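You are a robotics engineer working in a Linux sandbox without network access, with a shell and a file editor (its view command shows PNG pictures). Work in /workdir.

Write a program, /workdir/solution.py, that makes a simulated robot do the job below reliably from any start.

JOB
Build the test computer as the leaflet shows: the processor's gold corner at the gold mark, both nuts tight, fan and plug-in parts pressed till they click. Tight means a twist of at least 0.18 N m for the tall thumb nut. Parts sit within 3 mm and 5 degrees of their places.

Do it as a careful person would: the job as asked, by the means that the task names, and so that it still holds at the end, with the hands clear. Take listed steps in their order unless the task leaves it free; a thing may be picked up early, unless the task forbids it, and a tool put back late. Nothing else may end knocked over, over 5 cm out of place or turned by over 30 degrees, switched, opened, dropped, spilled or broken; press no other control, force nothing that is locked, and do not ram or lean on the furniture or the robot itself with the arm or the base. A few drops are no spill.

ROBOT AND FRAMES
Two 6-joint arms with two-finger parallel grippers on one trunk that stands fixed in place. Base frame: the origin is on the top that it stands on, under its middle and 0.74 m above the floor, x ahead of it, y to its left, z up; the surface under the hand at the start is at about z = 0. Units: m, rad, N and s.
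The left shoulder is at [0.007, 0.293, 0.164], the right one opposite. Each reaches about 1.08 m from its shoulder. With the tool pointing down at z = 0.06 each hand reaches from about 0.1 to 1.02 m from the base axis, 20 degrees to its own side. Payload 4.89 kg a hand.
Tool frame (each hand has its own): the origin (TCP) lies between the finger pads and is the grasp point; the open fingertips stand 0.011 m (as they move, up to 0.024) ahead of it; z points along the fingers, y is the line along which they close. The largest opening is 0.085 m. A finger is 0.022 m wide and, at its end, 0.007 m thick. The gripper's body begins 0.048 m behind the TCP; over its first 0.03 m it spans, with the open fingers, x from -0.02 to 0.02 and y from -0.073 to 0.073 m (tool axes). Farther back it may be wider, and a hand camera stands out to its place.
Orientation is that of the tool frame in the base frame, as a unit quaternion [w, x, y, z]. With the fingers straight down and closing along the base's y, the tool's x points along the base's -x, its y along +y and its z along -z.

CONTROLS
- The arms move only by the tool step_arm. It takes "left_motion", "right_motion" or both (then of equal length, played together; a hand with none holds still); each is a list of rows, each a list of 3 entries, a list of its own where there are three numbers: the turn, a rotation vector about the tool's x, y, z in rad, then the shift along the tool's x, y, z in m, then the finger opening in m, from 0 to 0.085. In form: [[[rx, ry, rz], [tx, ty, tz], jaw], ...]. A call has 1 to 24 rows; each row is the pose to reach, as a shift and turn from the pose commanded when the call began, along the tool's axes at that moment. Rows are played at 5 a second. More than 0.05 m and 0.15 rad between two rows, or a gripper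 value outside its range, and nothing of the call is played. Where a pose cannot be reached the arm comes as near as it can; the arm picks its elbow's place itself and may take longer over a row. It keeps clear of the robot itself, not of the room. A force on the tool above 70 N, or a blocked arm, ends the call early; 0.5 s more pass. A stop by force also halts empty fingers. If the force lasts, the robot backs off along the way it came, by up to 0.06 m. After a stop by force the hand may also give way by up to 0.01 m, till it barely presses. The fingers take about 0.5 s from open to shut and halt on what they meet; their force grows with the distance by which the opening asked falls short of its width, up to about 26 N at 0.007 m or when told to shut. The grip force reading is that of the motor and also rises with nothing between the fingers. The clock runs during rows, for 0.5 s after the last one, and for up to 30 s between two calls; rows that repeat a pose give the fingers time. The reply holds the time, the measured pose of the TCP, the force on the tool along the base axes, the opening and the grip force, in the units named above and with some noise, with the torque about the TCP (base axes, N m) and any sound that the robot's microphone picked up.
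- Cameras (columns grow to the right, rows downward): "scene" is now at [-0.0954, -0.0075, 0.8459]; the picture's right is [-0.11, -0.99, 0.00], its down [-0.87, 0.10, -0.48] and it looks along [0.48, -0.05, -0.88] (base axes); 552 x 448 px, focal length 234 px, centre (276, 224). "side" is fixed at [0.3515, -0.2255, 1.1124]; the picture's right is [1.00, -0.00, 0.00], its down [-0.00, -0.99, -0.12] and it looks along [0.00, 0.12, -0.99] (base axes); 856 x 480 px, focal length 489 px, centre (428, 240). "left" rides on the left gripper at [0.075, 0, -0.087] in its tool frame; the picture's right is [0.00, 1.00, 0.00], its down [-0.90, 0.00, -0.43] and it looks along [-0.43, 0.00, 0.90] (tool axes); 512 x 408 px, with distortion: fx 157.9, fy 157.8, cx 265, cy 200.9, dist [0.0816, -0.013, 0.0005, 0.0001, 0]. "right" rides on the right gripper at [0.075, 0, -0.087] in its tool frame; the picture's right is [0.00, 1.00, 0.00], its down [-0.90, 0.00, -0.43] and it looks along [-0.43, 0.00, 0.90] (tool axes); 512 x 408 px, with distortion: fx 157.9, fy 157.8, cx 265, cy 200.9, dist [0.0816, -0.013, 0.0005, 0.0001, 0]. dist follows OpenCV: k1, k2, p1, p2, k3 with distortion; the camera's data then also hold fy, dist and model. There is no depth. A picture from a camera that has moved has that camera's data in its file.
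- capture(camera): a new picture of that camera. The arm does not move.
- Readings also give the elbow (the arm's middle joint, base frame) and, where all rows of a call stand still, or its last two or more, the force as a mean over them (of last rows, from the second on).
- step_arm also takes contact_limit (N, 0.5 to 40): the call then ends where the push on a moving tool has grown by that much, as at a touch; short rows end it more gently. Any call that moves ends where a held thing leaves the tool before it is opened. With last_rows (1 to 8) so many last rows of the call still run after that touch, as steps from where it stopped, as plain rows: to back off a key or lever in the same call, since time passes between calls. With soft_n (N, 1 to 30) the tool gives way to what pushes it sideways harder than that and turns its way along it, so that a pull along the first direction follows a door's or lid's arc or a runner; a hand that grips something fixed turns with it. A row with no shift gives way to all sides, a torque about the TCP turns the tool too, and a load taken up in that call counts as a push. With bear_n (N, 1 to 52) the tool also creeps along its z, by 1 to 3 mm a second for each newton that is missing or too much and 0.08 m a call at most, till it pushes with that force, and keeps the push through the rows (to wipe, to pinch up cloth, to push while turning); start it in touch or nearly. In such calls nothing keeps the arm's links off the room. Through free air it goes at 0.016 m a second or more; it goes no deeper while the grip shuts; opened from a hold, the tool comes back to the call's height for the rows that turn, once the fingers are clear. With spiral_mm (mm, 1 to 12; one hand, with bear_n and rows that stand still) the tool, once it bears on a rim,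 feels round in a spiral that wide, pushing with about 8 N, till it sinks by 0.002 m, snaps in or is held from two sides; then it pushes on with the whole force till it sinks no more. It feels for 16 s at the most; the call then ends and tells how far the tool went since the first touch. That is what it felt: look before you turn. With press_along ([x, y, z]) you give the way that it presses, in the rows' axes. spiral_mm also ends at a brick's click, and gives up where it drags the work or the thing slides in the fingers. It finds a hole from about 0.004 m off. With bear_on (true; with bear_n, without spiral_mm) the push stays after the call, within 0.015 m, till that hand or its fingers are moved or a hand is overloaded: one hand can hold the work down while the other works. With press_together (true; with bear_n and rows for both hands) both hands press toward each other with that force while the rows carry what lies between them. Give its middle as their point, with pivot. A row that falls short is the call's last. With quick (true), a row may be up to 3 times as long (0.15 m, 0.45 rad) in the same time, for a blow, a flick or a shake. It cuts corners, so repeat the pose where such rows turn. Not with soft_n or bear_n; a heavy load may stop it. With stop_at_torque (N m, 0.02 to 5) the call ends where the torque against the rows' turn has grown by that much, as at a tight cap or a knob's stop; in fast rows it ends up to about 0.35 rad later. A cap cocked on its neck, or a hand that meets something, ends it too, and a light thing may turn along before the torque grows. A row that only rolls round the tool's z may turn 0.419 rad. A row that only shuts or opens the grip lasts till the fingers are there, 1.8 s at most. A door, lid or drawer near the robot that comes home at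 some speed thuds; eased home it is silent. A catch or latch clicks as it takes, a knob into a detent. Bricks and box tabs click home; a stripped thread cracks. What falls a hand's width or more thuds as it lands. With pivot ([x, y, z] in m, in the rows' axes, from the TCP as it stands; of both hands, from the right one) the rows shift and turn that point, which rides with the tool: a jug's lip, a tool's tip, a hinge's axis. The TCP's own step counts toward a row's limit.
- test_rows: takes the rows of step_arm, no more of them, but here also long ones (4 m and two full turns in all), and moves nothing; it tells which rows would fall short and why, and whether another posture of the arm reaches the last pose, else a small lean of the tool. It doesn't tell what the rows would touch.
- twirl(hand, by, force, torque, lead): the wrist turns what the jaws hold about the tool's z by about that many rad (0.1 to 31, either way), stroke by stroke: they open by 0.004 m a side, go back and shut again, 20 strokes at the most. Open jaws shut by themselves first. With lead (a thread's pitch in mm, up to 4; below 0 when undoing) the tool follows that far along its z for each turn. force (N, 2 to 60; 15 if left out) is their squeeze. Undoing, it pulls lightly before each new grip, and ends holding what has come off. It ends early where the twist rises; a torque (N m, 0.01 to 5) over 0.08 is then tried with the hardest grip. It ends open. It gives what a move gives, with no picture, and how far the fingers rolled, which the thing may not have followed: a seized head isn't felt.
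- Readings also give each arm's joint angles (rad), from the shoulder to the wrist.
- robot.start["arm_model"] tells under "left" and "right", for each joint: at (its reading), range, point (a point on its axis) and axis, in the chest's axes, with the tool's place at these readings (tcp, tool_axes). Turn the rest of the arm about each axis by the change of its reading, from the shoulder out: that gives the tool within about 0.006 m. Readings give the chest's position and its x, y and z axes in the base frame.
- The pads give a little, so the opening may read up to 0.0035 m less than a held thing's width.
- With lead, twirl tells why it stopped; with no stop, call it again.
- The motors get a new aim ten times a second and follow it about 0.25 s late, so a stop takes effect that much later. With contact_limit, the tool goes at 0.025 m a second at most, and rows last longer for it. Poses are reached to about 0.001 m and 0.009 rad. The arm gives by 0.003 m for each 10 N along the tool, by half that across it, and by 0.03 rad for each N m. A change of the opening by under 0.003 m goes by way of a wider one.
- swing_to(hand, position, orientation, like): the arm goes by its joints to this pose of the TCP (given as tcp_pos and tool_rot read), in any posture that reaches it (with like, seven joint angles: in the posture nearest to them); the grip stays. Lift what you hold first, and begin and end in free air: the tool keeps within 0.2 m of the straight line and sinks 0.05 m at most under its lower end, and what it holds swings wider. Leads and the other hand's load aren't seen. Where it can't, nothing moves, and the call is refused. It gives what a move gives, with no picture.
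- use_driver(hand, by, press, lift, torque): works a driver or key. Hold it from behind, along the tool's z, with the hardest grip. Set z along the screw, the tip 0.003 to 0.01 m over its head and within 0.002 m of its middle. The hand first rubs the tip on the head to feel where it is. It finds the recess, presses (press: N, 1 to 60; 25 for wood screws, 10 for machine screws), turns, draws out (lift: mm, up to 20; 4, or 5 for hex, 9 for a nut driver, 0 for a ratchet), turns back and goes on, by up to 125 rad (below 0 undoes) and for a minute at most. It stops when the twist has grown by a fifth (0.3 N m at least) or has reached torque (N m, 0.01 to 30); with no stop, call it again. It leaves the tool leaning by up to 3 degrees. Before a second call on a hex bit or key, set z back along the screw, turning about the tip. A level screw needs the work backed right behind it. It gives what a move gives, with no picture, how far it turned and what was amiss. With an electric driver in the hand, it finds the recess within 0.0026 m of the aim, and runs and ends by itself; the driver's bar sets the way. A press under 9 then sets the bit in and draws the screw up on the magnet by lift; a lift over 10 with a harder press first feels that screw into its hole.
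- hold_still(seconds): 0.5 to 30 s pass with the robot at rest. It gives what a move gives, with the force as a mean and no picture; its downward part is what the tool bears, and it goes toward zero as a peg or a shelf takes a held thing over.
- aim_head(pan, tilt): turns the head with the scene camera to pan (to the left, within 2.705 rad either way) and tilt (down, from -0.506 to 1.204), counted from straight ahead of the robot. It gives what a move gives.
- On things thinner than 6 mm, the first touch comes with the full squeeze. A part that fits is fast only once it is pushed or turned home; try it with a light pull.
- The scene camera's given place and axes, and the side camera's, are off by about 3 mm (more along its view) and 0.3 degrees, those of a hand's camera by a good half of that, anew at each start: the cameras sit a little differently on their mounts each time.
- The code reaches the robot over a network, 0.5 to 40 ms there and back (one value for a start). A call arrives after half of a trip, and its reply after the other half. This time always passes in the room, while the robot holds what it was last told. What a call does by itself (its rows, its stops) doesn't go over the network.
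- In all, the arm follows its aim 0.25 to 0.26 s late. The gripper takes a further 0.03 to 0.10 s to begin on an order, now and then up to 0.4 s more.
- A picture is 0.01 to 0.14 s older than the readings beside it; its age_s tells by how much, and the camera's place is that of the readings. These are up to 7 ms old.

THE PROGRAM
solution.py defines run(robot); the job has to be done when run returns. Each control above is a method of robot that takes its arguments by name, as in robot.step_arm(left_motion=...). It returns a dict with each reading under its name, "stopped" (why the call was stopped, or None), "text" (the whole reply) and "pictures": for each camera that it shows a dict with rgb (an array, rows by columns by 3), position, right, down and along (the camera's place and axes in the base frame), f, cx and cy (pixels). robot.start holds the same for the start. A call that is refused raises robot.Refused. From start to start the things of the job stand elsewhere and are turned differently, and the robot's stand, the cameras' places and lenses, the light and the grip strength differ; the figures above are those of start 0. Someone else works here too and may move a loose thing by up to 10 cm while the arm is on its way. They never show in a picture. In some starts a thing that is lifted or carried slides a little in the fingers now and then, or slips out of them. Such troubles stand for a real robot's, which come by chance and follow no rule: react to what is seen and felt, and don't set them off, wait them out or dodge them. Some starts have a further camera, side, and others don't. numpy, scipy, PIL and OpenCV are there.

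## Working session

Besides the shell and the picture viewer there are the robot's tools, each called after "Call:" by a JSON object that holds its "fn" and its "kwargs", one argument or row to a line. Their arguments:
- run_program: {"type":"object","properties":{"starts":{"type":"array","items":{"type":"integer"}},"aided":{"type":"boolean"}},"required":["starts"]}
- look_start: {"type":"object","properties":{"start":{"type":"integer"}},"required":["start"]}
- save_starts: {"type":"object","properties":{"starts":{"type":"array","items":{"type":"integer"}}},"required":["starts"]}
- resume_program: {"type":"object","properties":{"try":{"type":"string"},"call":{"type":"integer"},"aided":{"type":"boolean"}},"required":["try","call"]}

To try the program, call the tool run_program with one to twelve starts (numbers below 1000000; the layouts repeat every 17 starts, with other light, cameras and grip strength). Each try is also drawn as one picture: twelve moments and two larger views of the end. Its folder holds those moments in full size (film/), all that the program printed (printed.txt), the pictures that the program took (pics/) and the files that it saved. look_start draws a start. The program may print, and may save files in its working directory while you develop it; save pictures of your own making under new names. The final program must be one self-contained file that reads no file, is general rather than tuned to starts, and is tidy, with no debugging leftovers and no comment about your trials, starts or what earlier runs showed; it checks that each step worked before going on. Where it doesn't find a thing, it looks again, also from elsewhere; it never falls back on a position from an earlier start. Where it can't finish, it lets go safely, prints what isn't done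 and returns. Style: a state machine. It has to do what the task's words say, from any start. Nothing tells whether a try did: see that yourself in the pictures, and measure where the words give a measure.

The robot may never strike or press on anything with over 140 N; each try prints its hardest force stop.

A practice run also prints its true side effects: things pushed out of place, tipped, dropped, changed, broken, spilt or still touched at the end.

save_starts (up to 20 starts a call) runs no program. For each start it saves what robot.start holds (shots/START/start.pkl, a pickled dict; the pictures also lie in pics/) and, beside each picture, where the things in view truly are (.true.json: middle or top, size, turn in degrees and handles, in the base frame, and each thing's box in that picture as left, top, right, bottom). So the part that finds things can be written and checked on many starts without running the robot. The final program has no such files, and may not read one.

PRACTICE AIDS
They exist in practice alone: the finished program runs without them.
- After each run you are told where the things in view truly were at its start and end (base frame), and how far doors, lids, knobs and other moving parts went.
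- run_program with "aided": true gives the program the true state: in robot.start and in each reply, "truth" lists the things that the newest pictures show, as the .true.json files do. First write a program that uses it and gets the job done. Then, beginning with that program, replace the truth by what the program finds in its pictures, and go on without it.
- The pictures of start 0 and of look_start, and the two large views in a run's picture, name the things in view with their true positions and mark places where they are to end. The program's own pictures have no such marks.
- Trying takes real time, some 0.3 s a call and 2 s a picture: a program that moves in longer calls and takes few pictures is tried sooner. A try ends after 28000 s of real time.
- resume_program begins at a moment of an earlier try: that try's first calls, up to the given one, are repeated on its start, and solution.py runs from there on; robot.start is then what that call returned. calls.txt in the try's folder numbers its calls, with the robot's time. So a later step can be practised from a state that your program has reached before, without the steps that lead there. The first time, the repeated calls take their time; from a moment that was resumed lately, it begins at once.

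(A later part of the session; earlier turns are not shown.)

```bash
cd /workdir; cat src/e_parts.py; cat z6.py
```

```text
# ----------------------------------------------------------------------------
# The parts, and the ways to hold them
# ----------------------------------------------------------------------------

def flat_holds(xs, ys, zs, across="xy"):
    """Places to pinch a box; the jaws close along each hold's y."""
    whole = block(xs, ys, zs)
    ways = {"x": turn(Z, 90), "y": SAME, "z": turn(X, 90)}
    return total(Boxes(whole.poses @ ways[axis], abs(whole.halves @ ways[axis][:3, :3])) for axis in across)


def round_holds(radius, zs):
    return total(block((-1, 1), (-radius, radius), zs).at(turn(Z, angle)) for angle in range(0, 180, 15))


class Grip:
    """The tool's pose in the part's frame; the width, middle and depth of what it pinches; a cost for weak or lopsided holds."""

    def __init__(self, pose, width, core, bite=0.0, cost=0.0, taken=False):
        self.pose, self.width, self.core, self.bite, self.cost = pose, width, core, bite, cost
        self.taken = taken  # a hand has this grip already, so less room will do


def grips_on(pose, half, middle):
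    section = np.array([(x, 0, z) for x in spread(-half[0], half[0], 1) for z in spread(-half[2], half[2], 1)])
    width = round(2 * half[1], 1)
    for square, slant in itertools.product((0, 90, 180, 270), (0, -20, 20, 45)):
        facing = pose @ turn(Y, square + slant)
        points = carry(turn(Y, -square - slant), section)
        side = points[:, 0].max()
        offsets = list(np.linspace(10 - side, side - 10, 1 + 2 * min(3, int((side - 10) / 5)))) if side > 15 else [0]
        for offset in offsets + ([-side - 5, side + 5] if 4 < side < 15 else []):
            strip = points[abs(points[:, 0] - offset) < 11]
            entry = strip[:, 2].min() - 0.5
            for depth in (2.5, 4, 6, 8.5, 12, 17, 24):
                touched = strip[strip[:, 2] < entry + depth]
                breadth, _, bite = np.ptp(touched, axis=0) + 1
                if depth < bite + 4.5:
                    lever = carry(inverse(facing), middle) - touched.mean(0)
                    cost = (0.12 * abs(slant) + 0.12 * abs(lever[0]) + 0.04 * abs(lever[2]) + 20 / depth + 4 / bite
                            + 15 / np.hypot(breadth, bite) + 0.15 * (depth - bite))
                    tool = facing @ shift(offset, 0, entry + depth - tip_depth(width))
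                    yield from (Grip(tool @ turn(Z, flip), width, pose[:3, 3], bite, cost) for flip in (0, 180))


def corner_grips(width, depth, cost):
    """Slanted grips on a square plate with only the corners of the fingers, which reach down to the given depth."""
    tool = shift(0, 0, depth) @ DOWN @ turn(Y, 45) @ shift(11, 0, -tip_depth(width))
    return [Grip(turn(Z, yaw) @ tool, width, np.array([0, 0, depth + 2.3]), cost=cost) for yaw in (0, 90, 180, 270)]


LAID, CLICKED, SCREWED = range(3)


class Design:
    """A kind of part.

    holds: where it may be pinched; turns: under how many turns about its upright it is the same;
    rests: how it may lie, the likeliest first; fastening: what keeps it in its seat;
    lead: how far above its seat it may first touch; entered: below which height it is past the rim;
    leeway: how far its top may be beside its place; rolls: whether it is round about its upright;
    guises: turns about its middle that change only its print; special: further grips.
    """

    def __init__(self, shape, holds, turns, rests, fastening, lead, entered, leeway=3.5, rolls=False, guises=(), special=()):
        self.shape, self.holds, self.rests, self.fastening = shape, holds, rests, fastening
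        self.lead, self.entered, self.leeway, self.rolls, self.special = lead, entered, leeway, rolls, list(special)
        self.turns = [turn(Z, 360 * k / turns) for k in range(turns)]
        self.middle, self.size = shape.middle, shape.size
        self.guises = [shift(*self.middle) @ guise @ shift(*-self.middle) for guise in guises]
        self.foot = np.array([(i, j, 0) for i, j in CORNERS]) * 0.35 * self.size
        self.top = (self.middle + self.size / 2) * Z
        self.crown = self.top + self.foot * (not rolls)
        self.leans = (self.size < 0.8 * self.size[2]) & (fastening == CLICKED)  # along which axes it may lean in its socket

    def grips(self):
        every = [grip for pose, half in zip(self.holds.poses, self.holds.halves) for grip in grips_on(pose, half, self.middle)]
        for grip in every:
            if self.fastening == CLICKED and grip.pose[2, 2] < -0.55:
                grip.cost += 0.2 * max(0, norm(carry(grip.pose, tip_depth(grip.width) * Z)[:2]) - 8)
        return sorted(every + self.special, key=lambda grip: grip.cost)

    def from_above(self, width, bite):
        """Upright grips on the middle of its top, turned four ways."""
        tool = shift(*self.top) @ DOWN @ shift(0, 0, bite - tip_depth(width))
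        return [Grip(tool @ turn(Z, yaw), width, self.top - Z) for yaw in (0, 90, 180, 270)]


UPRIGHT, UPTURNED = SAME, turn(Y, 180)
ON_EDGE_OR_FLAT = [UPRIGHT, turn(X, 90), turn(X, -90)]
MEMORY_HOLDS = flat_holds(around(0, 126), around(0, 5.8), (7, 33.2), "y") + flat_holds(around(0, 126), around(0, 4), (-0.4, 33.2), "z")
CARD_HOLDS = flat_holds((-8, 4), (-18, 6), (32, 52), "x") + total(flat_holds(around(0, 1.6), ys, (8, 53), "z") for ys in ((25, 40), (-40, -25)))
PROCESSOR_HOLDS = flat_holds(around(0, 37.8), around(0, 37.8), (0, 1.6)) + flat_holds(around(0, 30.8), around(0, 30.8), (1.6, 4.8))
NUT_HEAD = 25.4

PROCESSOR = Design(processor_shape(), PROCESSOR_HOLDS, 1, [UPRIGHT, UPTURNED], LAID, 9, 1.8,
                   guises=[turn(Z, 90), turn(Z, 180), turn(Z, 270)], special=corner_grips(37.8, -2, 1) + corner_grips(30.8, 2.1, 5))
COPPER_BLOCK = Design(copper_shape(), flat_holds(around(0, 37.4), around(0, 37.4), (5.5, 8)), 4, [UPRIGHT], LAID, 4, 0.9)
COOLER = Design(cooler_shape(), flat_holds(around(0, 50), around(0, 50), (0, 30)), 2,
                [UPRIGHT, turn(Y, 90), turn(Y, -90), UPTURNED], LAID, 18, 1.8)
NUT = Design(nut_shape(), round_holds(NUT_HEAD / 2, (28, 38)), 12, [UPRIGHT, turn(X, 77), UPTURNED], SCREWED, 11, 7.5, rolls=True)
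FAN = Design(fan_shape(), flat_holds(around(0, 50), around(0, 50), (0, 15)), 4, [UPRIGHT, UPTURNED], CLICKED, 7, 5.2)
RED_MEMORY, BLUE_MEMORY = (Design(memory_shape(colour), MEMORY_HOLDS, 1, ON_EDGE_OR_FLAT, CLICKED, 10, 11, 2.8, guises=[turn(Z, 180)])
                           for colour in (RED, BLUE))
CARD = Design(card_shape(), CARD_HOLDS, 1, [turn(X, 9) @ turn(Y, -90), turn(Y, 90)], CLICKED, 9, 6.6, 3.8)
BUZZER = Design(buzzer_shape(), round_holds(8.3, (8, 22.4)), 2, [turn(Y, 90), UPTURNED], CLICKED, 8, 4.5, rolls=True)
BATTERY = Design(battery_shape(), flat_holds(around(0, 18), around(0, 85), (0, 21), "xz"), 2, [UPRIGHT, turn(Y, 90), turn(Y, -90)],
                 LAID, 9, 1.8, guises=[turn(Y, 90), turn(Y, -90), turn(Y, 180)])
DISK = Design(disk_shape(), flat_holds(around(0, 70), around(0, 12), (0, 100), "yx"), 1, ON_EDGE_OR_FLAT, CLICKED, 26, 15, 5.5,
              guises=[turn(X, 180)])


class Part:
    """One part: its seat on the mainboard, its holder if it comes in one, and where it is now (None: not known)."""

    def __init__(self, name, design, seat, holder=None):
        self.name, self.design, self.seat = name, design, shift(*seat)
        self.holder = holder and shift(*holder)
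        self.pose = None
        self.origin = None  # where its middle was at first
        self.fast = False  # it has clicked, or has been screwed tight
        self.fitted = False
        self.thumbings = 0
        self.decoys = []  # places where something only looked like it

    @property
    def boxes(self):
        return self.design.shape.boxes.at(self.pose)

    @property
    def middle(self):
        return carry(self.pose, self.design.middle)

    @property
    def top(self):
        return self.boxes.bounds()[1][:, 2].max()


def parts_list():
    """The parts in the leaflet's order."""
    memory = zip((RED_MEMORY, BLUE_MEMORY) * 2, MEMORY_ROWS, (-230, -190, -270, -310))
    return [Part("processor", PROCESSOR, (35, 28, 26), (-65, 190, 18)),
            Part("copper block", COPPER_BLOCK, (35, 28, 31), (-65, 260, 18)),
            Part("cooler", COOLER, (35, 28, 39)),
            *(Part(f"nut {k + 1}", NUT, (x, y, 44)) for k, (x, y) in enumerate(STUDS)),
            Part("fan", FAN, (35, 28, 69)),
            *(Part(f"memory module {k + 1}", design, (2, row, 22), (-15, y, 9)) for k, (design, row, y) in enumerate(memory)),
            Part("network card", CARD, (-30, 45, 22)),
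            Part("buzzer", BUZZER, (-61, -32.7, 21)),
            Part("battery", BATTERY, (-71, 35, 20)),
            Part("disk drive", DISK, (27.8, 116.9, 20), (120, 325, 8))]
exec(open('/workdir/dev.py').read())
V,rig,d=load('018_start2'); cell=Cell.__new__(Cell); cell.rig=rig; cell.hands=rig.hands
print([(D.leans,D.size) for D in (FAN,RED_MEMORY,CARD,BUZZER,DISK)])
W=[v for v in V if v.tag=='find buzzer' and 352<v.log['n']<=362]
B=cell.bench=bench_of(W[-1]); p=B.parts[11]; p.origin=np.array([86,-33,9.]); cell.first_views=[v for v in V if v.tag=='survey '][2:]
for name,W,places,w in (('round',W,grid_of((346,-30),180,180),.05),('all',[v for v in V if v.tag=='find buzzer' and 372<v.log['n']<=407],carry(B.kit,grid_of((0,0),290,550)),.05),('all2',[v for v in V if v.tag=='find buzzer' and 407<v.log['n']<=432],carry(B.kit,grid_of((0,0),290,550)),.05)):
  for moved in (1,0):
    t=time.time(); R=cell.guesses(p,W,places,w,moved); print(name,len(W),'%.1fs'%(time.time()-t),[carry(T,p.design.middle).round(0).tolist() for T in R])
```

```bash
cd /workdir; cat src/i_cell.py; cat src/k_job.py
```

```text
# ----------------------------------------------------------------------------
# Moving and looking
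# ----------------------------------------------------------------------------

FLAT = np.array([1, 1, 0.01, 0.01, 0.01, 0.3])


class Cell:
    """The robot at its bench: it goes about safely and keeps its knowledge of the bench up to date."""

    def __init__(self, robot):
        self.rig, self.bench = Rig(robot), Bench()
        self.hands = self.rig.hands
        self.first_views = []

    def follow(self, hand, rows, opening=None):
        if opening is not None:
            hand.jaw = opening
        if hand.play(rows) or max(apart(hand.tool, rows[-1])) > 12 or hand.aim is not rows[-1] and hand.move(rows[-1]):
            raise Trouble(f"the {hand.side} hand was stopped on its way")

    def go(self, hand, goal, opening=None):
        rows = route(hand, goal, self.bench.things(), opening)
        if rows is None:
            raise Trouble(f"no free way for the {hand.side} hand")
        self.follow(hand, rows, opening)

    def park(self, hand):
        if max(apart(hand.aim, hand.home)) > 5:
            self.go(hand, hand.home)

    def look_from(self, hand, poses):
        self.park(hand.other)
        views = []
        for pose in poses:
            rows = route(hand, pose, self.bench.things(), WIDE)
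            if rows:
                self.follow(hand, rows, WIDE)
                views.append(hand.look())
        return views

    def free(self, hand, pose):
        joints = hand.arm.solve(pose)
        return joints is not None and clearance(hand, joints, hand.gripper(WIDE), self.bench.things() + hand.other.home_body) > 15

    def nearer_hands(self, point):
        return sorted(self.hands, key=lambda hand: -hand.sign * point[1])

    # The bench as a whole

    def find_mainboard(self):
        """Find the mainboard and the leaflet from high up. Returns the views."""
        poses = [shift(x, y, 0) @ turn(Z, yaw) for x in range(150, 500, 8) for y in range(-240, 241, 8) for yaw in range(-24, 25, 6)]
        for x, y, z in ((300, 190, 300), (380, 190, 340), (300, 300, 380)):
            for hand in sorted(self.hands, key=lambda hand: -abs(hand.aim[1, 3])):
                above = raised(hand.aim, max(0, z - hand.aim[2, 3]))
                self.follow(hand, straight(hand.aim, above) + straight(above, shift(x, y * hand.sign, z) @ DOWN))
            views = [hand.look() for hand in self.hands]
            for view in views:
                view.hand.white = view.grey()
            merit, board = best_of(MAINBOARD, poses, views)
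            if merit > 0.5:
                self.bench.kit = self.bench.board = fit(MAINBOARD, board, views, 5 * FLAT, (5, 3, 2, 1.5))[0]
                self.find_leaflet(views)
                return views
        raise Trouble("the mainboard is not to be seen")

    def find_leaflet(self, views):
        poses = [self.bench.kit @ shift(x, y, 0) @ turn(Z, yaw) @ LEAN
                 for x in range(170, 350, 6) for y in range(-180, 181, 6) for yaw in range(-12, 13, 3)]
        _, pose = best_of(LEAFLET, poses, views)
        self.bench.leaflet = fit(LEAFLET, pose, views, 5 * FLAT, (5, 3, 2), pivot=pose @ inverse(LEAN))[0] @ inverse(LEAN)

    def overview_poses(self, hand, ahead=(110, -50)):
        """A zigzag over the hand's half of the bench, from the middle outward."""
        poses = []
        for k, y in enumerate(range(50, 500, 100)):
            options = (overhead(carry(self.bench.kit, (ahead[(k + (hand.sign < 0)) % 2] + extra, y * hand.sign, 170)), yaw * hand.sign)
                       for yaw in (-90, 0) for extra in (0, 40, 80, -40, 120))
            poses += itertools.islice((pose for pose in options if self.free(hand, pose)), 1)
        return poses

    def board_poses(self, hand):
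        """Views of the mainboard from three sides."""
        return [overhead(carry(self.bench.board, (x, y * hand.sign, 105)), yaw * hand.sign, 15)
                for x, y, yaw in ((0, -45, 80), (-20, 0, 0), (0, 45, -90))]

    def calibrate(self, close_views, other_views):
        """Find at once where the mainboard lies and how the cameras sit on the hands. Returns how well that agrees."""
        own = [fit(MAINBOARD, self.bench.board, [view], (3, 3, 3, 0.3, 0.3, 0.7), (6, 4, 2, 1.5))[0] for view in close_views]
        board = nudged(self.bench.board, np.mean([difference(pose, self.bench.board) for pose in own], 0) * (1, 1, 0, 0, 0, 1))

        def mount_at(numbers, hand):
            return hand.mount @ twist(numbers[6:12] if hand.sign > 0 else numbers[12:])

        def local_pose(numbers, view, _):
            return inverse(view.tool @ mount_at(numbers, view.hand)) @ board @ twist(numbers[:6])

        sightings = [(view, MAINBOARD) for view in close_views + other_views]
        slack = np.r_[0.8 * FLAT, [2, 2, 2.5, 0.2, 0.2, 0.2] * 2]
        numbers, agreement = max((adjust(sightings, local_pose, slack, (6, 4, 3, 2, 1.5)) for _ in range(2)), key=lambda pair: pair[1])
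        self.bench.kit = self.bench.board = board @ twist(numbers[:6])
        for hand in self.hands:
            hand.mount = mount_at(numbers, hand)
        return agreement

    def guesses(self, part, views, places, wariness, moved=True):
        """Where the part may lie, the likeliest first. If it has moved, what the first views showed already is not it."""
        def staleness(poses, blur):
            costs = np.zeros(len(poses))
            if moved and part.origin is not None:
                away = norm(middles_of(part.design.shape, poses) - part.origin) > 35
                costs[away] = 0.9 * np.maximum(likeness(part.design.shape, poses[away], self.first_views, blur, 20), 0)
            return costs

        feet = total(rod(hand.arm.points[0] * (1, 1, 0), hand.arm.points[0], 85) for hand in self.hands)
        others = total(other.boxes for other in self.bench.parts if other is not part and other.pose is not None)
        found, taken = [], list(part.decoys)
        for merit, pose in search(part.design, views, self.bench.things(part) + feet, places, wariness, staleness):
            middle = carry(pose, part.design.middle)
            if merit > 0.3 and others.distances(middle[None]).min(initial=9) > 3 and all(norm(middle - one) > 12 for one in taken):
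                found.append(pose)
                taken.append(middle)
        return found

    def take_stock(self, views):
        """Find all parts: in their holders, or lying about."""
        bench, self.first_views = self.bench, views
        for part in bench.parts:
            part.pose = None if part.holder is None else bench.kit @ part.holder
        for part in sorted(bench.parts, key=lambda part: -part.design.size.prod()):
            if part.pose is None:
                covered = MAINBOARD.boxes[:1].at(bench.board) + total(one.boxes for one in bench.parts
                                                                       if one.pose is not None and one.holder is None)
                places = bench.places()
                places = places[Floor(covered).under(places[:, 0], places[:, 1]) == 0]
                part.pose = next(iter(self.guesses(part, views, places, 0.25, moved=False)), None)
            part.origin = None if part.pose is None else part.middle

    def look_over_bench(self, ahead):
        return [view for hand in self.hands for view in self.look_from(hand, self.overview_poses(hand, ahead))]

    def look_round(self, point):
        """Views of what lies within a hand's breadth of a point."""
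        hand = self.nearer_hands(point)[0]
        poses = []
        for x, y in ((-55, -55), (55, -55), (55, 55), (-55, 55)):
            options = (overhead((point[0] + share * x, point[1] + share * y, height), yaw * hand.sign)
                       for share in (1, 0.3) for height in (130, 180) for yaw in (0, -90, 90, 180))
            poses += itertools.islice((pose for pose in options if self.free(hand, pose)), 1)
        return self.look_from(hand, poses)

    # One part

    def close_views(self, part):
        for hand in self.nearer_hands(part.middle):
            poses = viewpoints(hand, self.bench, part)
            if poses:
                return self.look_from(hand, poses)
        return []

    def measure(self, part, pose, views):
        """The likeness and the exact pose of a part that lies about at the given pose."""
        design, shape = part.design, part.design.shape
        screens = self.bench.things(part).near(carry(pose, shape.middle), 120)
        spin = 0.01 if design is NUT else 4
        pose, agreement = fit(shape, pose, views, (2, 2, 2, 4, 4, spin), (3, 2, 1.5, 1.2), screens, pose @ shift(*shape.middle))
        level = levelled(design, pose)
        if apart(level, pose)[1] < 13:
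            level, level_agreement = fit(shape, level, views, (2, 2, 2, 0.01, 0.01, 2), (2, 1.5, 1.2), screens)
            if level_agreement > agreement - (0.3 if self.bench.stowed(part, level) else 0.04):
                pose = level
        return likeness(shape, pose[None], views, screens=screens)[0], pose

    def measure_near(self, part, pose, views, others=()):
        """Like measure, for a part that may be some millimetres from the pose, or at one of the other poses."""
        shape, floor = part.design.shape, Floor(self.bench.ground())
        climbed = climb(shape, [pose[None]], views, (2, 2, 3, 5, 5, 4))[0][1]
        found = [self.measure(part, rival, views) for rival in (pose, climbed, *others)]
        merits = [merit - 0.1 * np.clip(floor.sunk(shape, pose[None])[0] - 2.5, 0, 6) for merit, pose in found]
        best = np.argmax(merits) if max(merits) > merits[0] + 0.08 else 0
        return merits[best], found[best][1]

    def convincing(self, part, merit, pose):
        """Whether a likeness shows that the part is there. In its seat a part stands out less, but little else looks like it."""
        seated = apart(pose, self.bench.seat_near(part, pose))[0] < 7
        return merit > (0.28 if seated and (part.fast or part.design not in (PROCESSOR, RED_MEMORY, BLUE_MEMORY)) else 0.6)

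    def recognise(self, part, views):
        """Measure a part in close views of the place where it is thought to be. Tells whether it is there."""
        design = part.design
        others = []
        if not self.bench.stowed(part, part.pose):
            others = self.guesses(part, views, grid_of(part.middle, 20, 20), 0.03)[:2] + self.bench.slots_near(part)
        merit, pose = self.measure_near(part, part.pose, views, others)
        if not self.convincing(part, merit, pose):
            return False
        guises = [pose] + [pose @ guise for guise in design.guises]
        if design is PROCESSOR:
            scores = [goldness(guise, views) for guise in guises]
        else:
            scores = [legibility(design.shape, guise, views, self.bench.things(part)) - 0.1 * (guise is not pose) for guise in guises]
        best = guises[np.argmax(scores)]
        part.pose = pose if best is pose else self.measure(part, best, views)[1]
        return True

    def measure_neighbours(self, part, views):
        for other in self.bench.parts:
            if other is not part and other.pose is not None and other.holder is None and not other.fitted:
                if norm(other.middle - part.middle) < 70 + max(other.design.size) / 2:
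                    merit, pose = self.measure(other, climb(other.design.shape, [other.pose[None]], views, (3, 3, 3, 6, 6, 6))[0][1], views)
                    if merit > 0.7:
                        other.pose = pose

    def measure_load(self, hand, views):
        """Find how the part sits in the fingers; the first view is the hand's own. Tells whether it is there."""
        design, tool = hand.part.design, views[0].tool
        pivot = tool @ shift(0, 0, tip_depth(hand.opening) - 4)
        known = tool @ hand.carried
        slid = climb(design.shape, [known[None]], views, (4, 0.2, 4, 0.5, 8, 0.5),
                     pivot=carry(inverse(known), pivot[:3, 3]), axes=tool[:3, :3])[0][1]
        screens = self.bench.things().near(pivot[:3, 3], 200)
        rocking = 0.25 if hand.grip.bite > 10 else 0.8
        pose, agreement = max((fit(design.shape, pose, views, (1.5, 0.4, 1.5, rocking, 3, 1), (4, 2, 1.5, 1.2), screens, pivot)
                               for pose in (known, slid)), key=lambda pair: pair[1])
        spin = untwist(inverse(known) @ pose)[5] * design.rolls
        hand.carried = inverse(tool) @ pose @ turn(Z, -spin)
        return agreement > 0.3

    def measure_pins(self, hand):
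        """Turn the buzzer before the other hand's camera, to see where its pins stand. Tells whether they are seen."""
        spins = np.array([turn(Z, angle) for angle in range(0, 180, 2)])
        poses = [hand.aim @ turn(Z, angle) for angle in range(0, 180, 30)]
        if not (self.watch(hand.other, poses, (0, 12), (100, 120, 145)) and self.measure_load(hand, [hand.look(), hand.other.look()])):
            return False
        scores = np.zeros(len(spins))
        for pose in poses:
            hand.move(pose, wait=1)
            view = hand.other.look()
            seen = fit(BUZZER.shape, hand.load, [view], (2, 2, 2, 2, 2, 0.01), (4, 2, 1.5), pivot=hand.load @ shift(*BUZZER.middle))[0]
            scores += likeness(PINS, seen @ spins, [view])
        hand.carried = hand.carried @ spins[np.argmax(ndimage.gaussian_filter1d(scores, 3, mode="wrap"))]
        return True

    def measure_board(self, views):
        """The mainboard has a little play on the kitting board."""
        screens = total(part.boxes for part in self.bench.parts if part.pose is not None)
        screens += total(hand.part.design.shape.boxes.at(hand.load) for hand in self.hands if hand.part)
        board, agreement = fit(MAINBOARD, self.bench.board, views, FLAT, (2.5, 1.5, 1.2), screens)
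        if agreement > 0.5:
            self.bench.move_board(board)

    def watch(self, hand, moves, dips=(25, 35, 45), distances=(135, 165, 200)):
        """Bring a hand to where it sees what the other one holds. Tells whether there is such a place."""
        if hand.jaw > 0:
            hand.set_jaw(0)
        for pose in itertools.islice(watchpoints(hand, self.bench, moves, dips, distances), 12):
            rows = route(hand, pose, self.bench.things(), inventive=False)
            if rows:
                self.follow(hand, rows)
                return True
        return False


# ----------------------------------------------------------------------------
# The job
# ----------------------------------------------------------------------------

NUT_TORQUE = 0.25  # N m
NUT_PITCH = 1.0
PATIENCE = 12      # troubles with one part before the job is given up
SWAYS = (-1, -1, 0.7, 0.7, -1, -1, 0.7, 0.7, -0.3, -0.3)  # to work a part in that rubs in its slot
DITHER = [(0, 0), (0, 0), (0, 1.2), (0, -1.2), (1.2, 0), (-1.2, 0)]  # where to aim, try by try


class Job:
    """The state machine: each state is a method that returns the next state."""
< truncated lines 280-436 >
...grip.bite < 7 and fingers(grip.width).at(raised(hand.aim, -2.5)).gap(self.bench.things(part)) < 0:
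            self.feel_ground(hand, grip)
        hand.set_jaw(0)
        if not hand.pinches(grip):
            hand.let_go(self.pick.opening)
            raise Trouble("the fingers did not close on it as they should")
        pose, part.pose = part.pose, None
        hand.take(part, grip, pose)
        if hand.lift(30, contact_limit=25 if part.fast else 15) and hand.holding:
            hand.let_go(self.pick.opening)
            part.pose = pose
            raise Trouble("it does not come free")
        part.fast, part.thumbings = False, 0
        self.check_hold()
        self.shunned.pop()
        if self.put is None:
            return self.set_down
        return self.show if self.meeting is None else self.hand_over

    def reach_in(self, hand, goal):
        """Slide the open fingers round a part."""
        hand.settle(goal @ shift(0, 0, -26), fingertips(hand.opening), (0.65, 0.65, 1.0))
        if hand.advance(26, 8, wait=1, contact_limit=6) and apart(hand.tool, goal)[0] > 2.5:
            hand.advance(-45)
            raise Trouble("the fingers met something")

    def feel_ground(self, hand, grip):
        """Bring the fingers so low that they will just clear the ground when they shut, and reach farther."""
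        planned, growth = hand.aim, (tip_depth(grip.width) - tip_depth(hand.opening)) * -hand.aim[2, 2]
        if hand.lift(-growth - 5, 1, contact_limit=3):
            hand.move(raised(planned, hand.tool[2, 3] - planned[2, 3] + growth + 0.2), wait=1)
        else:
            hand.move(planned, wait=1)

    def check_hold(self):
        if not self.hand.pinches(self.hand.grip):
            raise Trouble("it has slipped in the fingers, or out of them")

    def hand_over(self):
        giver, taker, grip, cell = self.hand, self.hand.other, self.put.grip, self.cell
        cell.go(giver, self.meeting @ inverse(giver.carried))
        self.check_hold()
        opening = min(WIDE, grip.width + 10)
        cell.go(taker, giver.load @ grip.pose @ shift(0, 0, -60), opening)
        if not cell.measure_load(giver, [giver.look(), taker.look()]):
            raise Trouble("it is not seen in the fingers")
        if hands_clear(self.part.design, giver.present_grip(), grip, opening) < 0.5:
            raise Trouble("it has moved too far in the fingers to be passed on")
        self.reach_in(taker, giver.load @ grip.pose)
        taker.set_jaw(0)
        if not taker.pinches(grip):
            taker.let_go(opening)
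            raise Trouble("the other hand did not get hold of it")
        taker.take(self.part, grip, giver.load)
        self.hand = taker
        giver.let_go(giver.opening + 8, 60)
        self.check_hold()
        return self.show

    def show(self):
        """The buzzer rolls when it is taken, so its pins have to be found again."""
        hand, cell = self.hand, self.cell
        if self.part.design is not BUZZER:
            return self.carry_over
        cell.park(hand.other)
        cell.go(hand, shift(380, 30 * hand.sign, 220) @ turn(Z, 75) @ DOWN)
        self.check_hold()
        if not cell.measure_pins(hand):
            raise Trouble("its pins are not to be seen")
        return self.carry_over if self.choose_seat(self.bench.seats(self.part)) else self.regrip

    def choose_seat(self, seats):
        """Tells whether the hand can bring the part to one of the seats as it holds it now."""
        hand = self.hand
        ways = reaches([hand], self.part.design, [hand.present_grip()], seats, self.bench.things(), 1)
        if ways:
            self.put = ways[0]
        return bool(ways)

    def regrip(self):
        """The part sits so in the fingers that it can't be fitted: pass it to the other hand, or put it down."""
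        hand = self.hand
        passed, _ = plan_handover([Reach(hand, hand.present_grip(), hand.load, hand.opening, 0)], self.bench, self.part)
        if passed is None:
            return self.set_down
        _, self.put, self.meeting = passed
        self.cell.park(hand.other)
        return self.hand_over

    def set_down(self):
        """Put the part on a clear spot, to take it anew."""
        hand = self.hand
        self.cell.park(hand.other)
        spots = list(itertools.islice(clear_spots(hand, self.bench), 16))
        if not spots:
            raise Trouble("there is no clear spot for it")
        handy = (spot for spot in spots if plan_direct(self.cell.hands, self.bench, self.part, spot, self.part.design.grips)[0])
        self.cell.go(hand, raised(next(handy, spots[0]) @ inverse(hand.carried), 25))
        hand.lift(-40, 4, contact_limit=3)
        self.part.pose = hand.load
        hand.let_go(hand.opening + 10)
        return self.inspect

    # Fitting

    def seat(self):
        return self.bench.seat_near(self.part, self.put.pose)

    def height(self):
        """How far the held part is above its seat."""
        return self.hand.load[2, 3] - self.seat()[2, 3]

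    def carry_over(self):
        hand, lead = self.hand, self.part.design.lead
        self.cell.park(hand.other)
        above, droop = raised(self.seat() @ inverse(hand.carried), lead + 14), min(36, max(self.part.design.size) / 3)
        self.cell.go(hand, raised(above, droop))
        if hand.move(above, 9, contact_limit=4):  # it has swung in the fingers
            hand.lift(15)
        self.check_hold()
        self.watched = self.cell.watch(hand.other, [raised(hand.tool, -lead - 14), raised(hand.tool, 30)])
        return self.aim

    def look_with_both(self):
        return [self.hand.look()] + ([self.hand.other.look()] if self.watched else [])

    def aim(self):
        hand, cell = self.hand, self.cell
        self.check_hold()
        views = self.look_with_both()
        if not cell.measure_load(hand, views):
            raise Trouble("it is not seen in the fingers")
        cell.measure_board(views)
        if self.choose_seat([self.seat()]):
            return self.insert
        return self.carry_over if self.choose_seat(self.bench.seats(self.part)) else self.regrip

    def insert(self):
        """Lower the part till it bears, and feel for the way in if it has met the rim."""
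        hand, design = self.hand, self.part.design
        goal = self.seat() @ shift(*DITHER[self.misses % len(DITHER)], 0) @ inverse(hand.carried)
        foot, start = carry(hand.carried, design.foot), design.lead + 2
        for _ in range(3):
            hand.settle(raised(goal, start), foot, (0.45, 0.45, 1.5))
            hand.lift(-start - 4, 2, contact_limit=4)
            self.check_hold()
            if hand.offset(goal, foot)[:2].max() < 1 or self.height() < 3 and design.fastening != CLICKED:
                break
            start = min(start, self.height() + 3.5)
        hand.bear(5)
        if self.height() > design.entered:
            hand.bear(10, spiral_mm=3)
        if self.height() > design.entered:
            return self.withdraw
        return self.push_home if design.fastening == CLICKED else self.release

    def listen(self):
        """Tells whether the part is fast: a click says that it has gone home, a pop that it has come loose."""
        sounds, self.rig.heard = self.rig.heard, ""
        if "snap" in sounds or "pop" in sounds:
            self.part.fast = sounds.rfind("snap") > sounds.rfind("pop")
        return self.part.fast

    def press(self, forces, sways=(0,) * 5):
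        """Press ever harder till the part clicks. Tells whether it has."""
        for force in forces:
            if not self.listen():
                self.hand.bear(force, sways)
        return self.listen()

    def push_home(self):
        """Press the part in. If it slides in the fingers instead but is well in its socket, the thumb will do the rest."""
        hand, design = self.hand, self.part.design
        if self.press((10, 16, 21), SWAYS if design.leans.sum() == 1 else (0,) * 5):
            return self.release
        hand.ease()
        seen = self.cell.measure_load(hand, self.look_with_both())
        way = carry(hand.load, design.foot) - carry(self.seat(), design.foot)
        return self.release if seen and abs(way[:, :2]).max() < 2 and way[:, 2].mean() < 3.2 else self.withdraw

    def withdraw(self):
        self.misses += 1
        self.hand.ease()
        self.hand.lift(self.part.design.lead + 14 - self.height())
        if self.misses % len(DITHER) == 0:
            raise Trouble("it does not go in")
        return self.show if self.part.design is BUZZER and self.misses % 2 == 0 else self.aim

    def release(self):
        hand, part, seat = self.hand, self.part, self.seat()
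        spare = self.put.opening - hand.grip.width
        hand.ease()
        if part.design.leans.any():
            hand.draw(seat @ inverse(hand.carried), part.design.leans)
            if spare < 7:  # fingers that spring open would knock its neighbour askew
                hand.set_jaw(hand.opening - 1)
                hand.lift(8, 4)
        part.pose = raised(seat, self.height() if part.design.fastening == SCREWED else 0)
        hand.let_go(hand.opening + spare)
        return self.screw if part.design.fastening == SCREWED else self.check

    def come_above(self, grips, pose):
        """Bring a hand above one of the grips on the part. Returns that Reach."""
        ways = reaches(self.cell.hands, self.part.design, grips, [pose], self.bench.things(self.part), 1)
        if not ways:
            raise Trouble("there is no room above it")
        way = min(ways, key=lambda way: way.cost + 2 * (way.hand is not self.hand))
        self.hand, self.watched = way.hand, False
        self.cell.park(way.hand.other)
        self.cell.go(way.hand, raised(way.tool, 30), way.grip.width and way.grip.width + 9)
        return way

    def screw(self):
        """Run the nut down with long strokes of the wrist, then tighten it."""
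        part = self.part
        seat = self.bench.seats(part)[0]
        height = part.pose[2, 3] - seat[2, 3]
        way = self.come_above(part.design.from_above(NUT_HEAD, 8), raised(seat, height))
        hand, sense = way.hand, way.hand.arm.axes[5] @ way.hand.arm.tool[:3, 2]
        self.reach_in(hand, way.tool)
        for _ in range(int(height / NUT_PITCH)):
            hand.roll(-2.9 - sense * hand.joints[5])
            hand.set_jaw(0)
            stopped = not hand.pinches(way.grip) or hand.roll(5.8, stop_at_torque=0.12)
            hand.set_jaw(NUT_HEAD + 9)
            if stopped:
                break
            hand.lift(-NUT_PITCH * 5.8 / (2 * np.pi))
        for _ in range(3):
            reply = self.rig.call("twirl", hand=hand.side, by=12, force=15, torque=NUT_TORQUE, lead=NUT_PITCH)
            hand.aim = hand.tool
            if reply["stopped"]:
                break
        part.pose, part.fast = seat, "torque asked for" in str(reply["stopped"])
        hand.let_go(NUT_HEAD + 9)
        return self.check

    def thumb(self):
        """With the tips of the shut fingers on the highest end of the part, draw it upright and press it home."""
        part, design = self.part, self.part.design
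        part.thumbings += 1
        seat = self.bench.seat_near(part, part.pose)
        ways = carry(part.pose, design.crown) - carry(seat, design.crown)
        high = ways[:, 2] > ways[:, 2].max() - 1
        way, end = ways[high].mean(0), design.crown[high].mean(0) - design.top
        above = self.come_above(design.from_above(0, -1), shift(*way) @ seat @ shift(*end))
        hand = above.hand
        hand.settle(raised(above.tool, 5), fingertips(0), (1, 1, 2))
        hand.lift(-14, 2, contact_limit=3)
        upright = shift(*-way) @ hand.tool
        hand.bear(5)
        hand.draw(upright, design.leans)
        hand.bear(20)
        self.press((28, 36))
        hand.bear(5)
        hand.draw(upright, design.leans)
        hand.lift(55)
        hand.set_jaw(WIDE)
        part.pose = seat
        return self.check

    def check(self):
        """See whether the part sits at its place; in doubt, take a closer look."""
        part = self.part
        views = self.look_with_both()
        self.cell.measure_board(views)
        merit, pose = self.cell.measure_near(part, self.bench.seat_near(part, part.pose), views)
        expected, part.pose = part.pose, pose
        if not ((self.listen() or part.design.fastening == LAID) and self.cell.convincing(part, merit, pose) and self.bench.sits_right(part)):
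            part.pose = expected
            return self.inspect
        part.fitted = True
        part.pose = self.bench.seat_near(part, pose)
        return self.next_part

    def review(self):
        """See that the plug-in parts have not been pushed askew since they were fitted."""
        self.reviews += 1
        views = []
        for part in self.bench.parts:
            if part.design.fastening == CLICKED and part.design is not FAN and self.reviews <= 3:
                if not (views and all(view.sees_well(part.middle + part.design.size * Z / 2) for view in views)):
                    views = self.cell.close_views(part)
                    self.cell.measure_board(views)
                merit, pose = self.cell.measure_near(part, part.pose, views) if views else (0, None)
                if views and self.cell.convincing(part, merit, pose):
                    part.pose = pose
                    part.fitted = self.bench.sits_right(part)
        return self.finish if all(part.fitted for part in self.bench.parts) else self.next_part

    # Ending, well or badly

    def recover(self):
        """Get back to a known state after a step that has not worked."""
        part = self.part
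        if part is None:
            return self.survey if not self.reviews else self.review
        for hand in self.cell.hands:
            if hand.force[2] > 6:
                hand.lift(25)
            if hand.part:
                hand.set_jaw(0)
                if hand.holding:
                    self.hand = hand
                    if not hand.pinches(hand.grip):
                        return self.set_down
                    return self.show if self.troubles % 2 and self.choose_seat(self.bench.seats(part)) else self.regrip
                self.last_seen, hand.part = hand.load[:3, 3], None
                hand.lift(max(0, 120 - hand.aim[2, 3]))
        return self.find if part.pose is None else self.inspect

    def give_up(self):
        for self.hand in self.cell.hands:
            if self.hand.holding:
                try:
                    self.set_down()
                except Trouble:
                    self.hand.lift(-self.hand.aim[2, 3], contact_limit=3)
                    self.hand.let_go(self.hand.opening + 10)
        return self.finish

    def finish(self):
        for hand in sorted(self.cell.hands, key=lambda hand: hand is self.hand):
            self.cell.park(hand)
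        return None


def run(robot):
    Job(robot).run()
```

```bash
cd /workdir; sed -n 12,178p src/k_job.py
```

```text
class Job:
    """The state machine: each state is a method that returns the next state."""

    def __init__(self, robot):
        self.cell = Cell(robot)
        self.rig, self.bench = self.cell.rig, self.cell.bench
        self.part = self.hand = None  # the part whose turn it is, and the hand that deals with it
        self.reviews = 0
        self.begin_afresh()

    def begin_afresh(self):
        self.troubles = self.attempts = self.misses = self.rounds = 0
        self.last_seen, self.guesses, self.views = None, [], []
        self.pick = self.put = self.meeting = None
        self.shunned = []
        self.watched = False
        self.rig.heard = ""

    def run(self):
        state = self.survey
        while state:
            try:
                state = state()
            except Exception as trouble:  # a Trouble, a refused call, or sums that have no answer
                print(f"{self.part.name if self.part else 'bench'}: {trouble}")
                self.troubles += 1
                if state in (self.give_up, self.finish):
                    break
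                state = self.recover if self.troubles <= PATIENCE else self.give_up
        undone = [part.name for part in self.bench.parts if not part.fitted]
        print("Not done: " + ", ".join(undone) if undone else "The test computer is built.")

    # Finding

    def survey(self):
        cell = self.cell
        first = cell.find_mainboard()
        close, wide = [], []
        for hand in cell.hands:
            close += cell.look_from(hand, cell.board_poses(hand))
            wide += cell.look_from(hand, cell.overview_poses(hand))
        if len(close) < 4 or cell.calibrate(close, first + wide) < 0.55:
            raise Trouble("the pictures of the mainboard do not agree")
        cell.take_stock(close + wide)
        return self.next_part

    def next_part(self):
        self.begin_afresh()
        self.part = next((part for part in self.bench.parts if not part.fitted), None)
        if self.part is None:
            return self.review
        return self.find if self.part.pose is None else self.inspect

    def find(self):
        """Look for the part round where it was last, then over the whole bench."""
        part, cell = self.part, self.cell
        if not self.guesses and self.last_seen is not None:
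            around_here, self.last_seen = self.last_seen, None
            self.guesses = cell.guesses(part, cell.look_round(around_here), grid_of(around_here, 180, 180), 0.05)[:2]
        if not self.guesses:
            self.rounds += 1
            if self.rounds % 3 == 0:
                part.decoys = []
            views = cell.look_over_bench(((110, -50), (-50, 110), (200, -130))[self.rounds % 3])
            self.guesses = cell.guesses(part, views, self.bench.places(), 0.05, moved=self.rounds % 3 != 2)[:2]
        if not self.guesses:
            raise Trouble("it is not to be seen")
        part.pose = self.guesses.pop(0)
        return self.inspect

    def inspect(self):
        part = self.part
        self.views = self.cell.close_views(part)
        if not (self.views and self.cell.recognise(part, self.views)):
            if not part.decoys:
                self.last_seen = part.middle
            part.decoys.append(part.middle)
            part.pose = None
            raise Trouble("it is not where it seemed to be")
        self.cell.measure_neighbours(part, self.views)
        part.decoys, self.guesses = [], []
        return self.judge

    def judge(self):
        """A part that is in its seat already needs only what is still missing."""
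        part, fastening = self.part, self.part.design.fastening
        beside, above = self.bench.astray(part)
        if self.bench.sits_right(part) and (self.listen() or fastening == LAID):
            part.fitted = True
            return self.next_part
        self.attempts += 1
        if self.attempts > PATIENCE:
            return self.give_up
        if fastening == SCREWED and beside < 4 and above < part.design.entered:
            return self.screw
        if fastening == CLICKED and beside < (12 if part.fast else 7) and above < 7 and part.thumbings < 3:
            return self.thumb
        return self.plan

    # Taking

    def plan(self):
        part, hands = self.part, self.cell.hands
        grips = [grip for grip in part.design.grips
                 if all(max(apart(part.pose @ grip.pose, tool)) > 15 for tool in self.shunned)]
        direct, cost = plan_direct(hands, self.bench, part, part.pose, grips)
        self.pick, self.put, self.meeting = *(direct or (None, None)), None
        if cost > 18:
            picks = reaches(hands, part.design, grips, [part.pose], self.bench.things(part), 150)
            passed, passed_cost = plan_handover(picks, self.bench, part)
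            if passed_cost + 3 < cost:
                self.pick, self.put, self.meeting = passed
            elif not direct and picks:
                self.pick = picks[0]
        if self.pick is None or len(self.shunned) > 2:
            self.shunned = []
            return self.drag
        self.hand = self.pick.hand
        return self.approach

    def drag(self):
        """The part can't be taken where it lies: put the tips of the shut fingers on it and draw it clear."""
        part, steps = self.part, drags(self.bench, self.part)
        tip = shift(*part.middle[:2], part.top + 1) @ DOWN
        grips = [Grip(inverse(part.pose) @ tip @ turn(Z, yaw) @ turn(Y, slant) @ shift(0, 0, -tip_depth(0) - abs(slant) / 6), 0,
                      part.design.middle) for slant in (0, -25, 25) for yaw in range(0, 360, 45)]
        hand = self.come_above(grips, part.pose).hand
        hand.lift(part.middle[2] - part.top - 31, 4, contact_limit=3)
        things = self.bench.things(part)
        for step in steps:
            if hand.gripper().at(shift(*step) @ hand.aim).gap(things) > 1:
                hand.bear(4)
                hand.move(shift(*step) @ hand.aim, 4, contact_limit=8)
                part.pose = shift(*step) @ part.pose
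                break
        hand.lift(50)
        hand.set_jaw(WIDE)
        return self.inspect

    def approach(self):
        """Come near, and see whether the part is still there."""
        part, hand, cell, crown = self.part, self.hand, self.cell, self.part.design.crown
        cell.park(hand.other)
        self.shunned.append(self.pick.tool)
        cell.go(hand, self.pick.tool @ shift(0, 0, -45), self.pick.opening)
        view = hand.look()
        _, pose = cell.measure(part, part.pose, self.views + [view])
        moved = norm(carry(pose, crown) - carry(part.pose, crown)).max() > 3
        if moved or likeness(part.design.shape, pose[None], [view], screens=self.bench.things(part))[0] < 0.35:
            self.shunned.pop()
            hand.advance(-30)
            raise Trouble("it is no longer as it was")
        part.pose = pose
        return self.grasp

    def grasp(self):
        part, hand, grip = self.part, self.hand, self.pick.grip
        self.reach_in(hand, part.pose @ grip.pose)
        if grip.bite < 7 and fingers(grip.width).at(raised(hand.aim, -2.5)).gap(self.bench.things(part)) < 0:
            self.feel_ground(hand, grip)
        hand.set_jaw(0)
        if not hand.pinches(grip):
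            hand.let_go(self.pick.opening)
            raise Trouble("the fingers did not close on it as they should")
        pose, part.pose = part.pose, None
```

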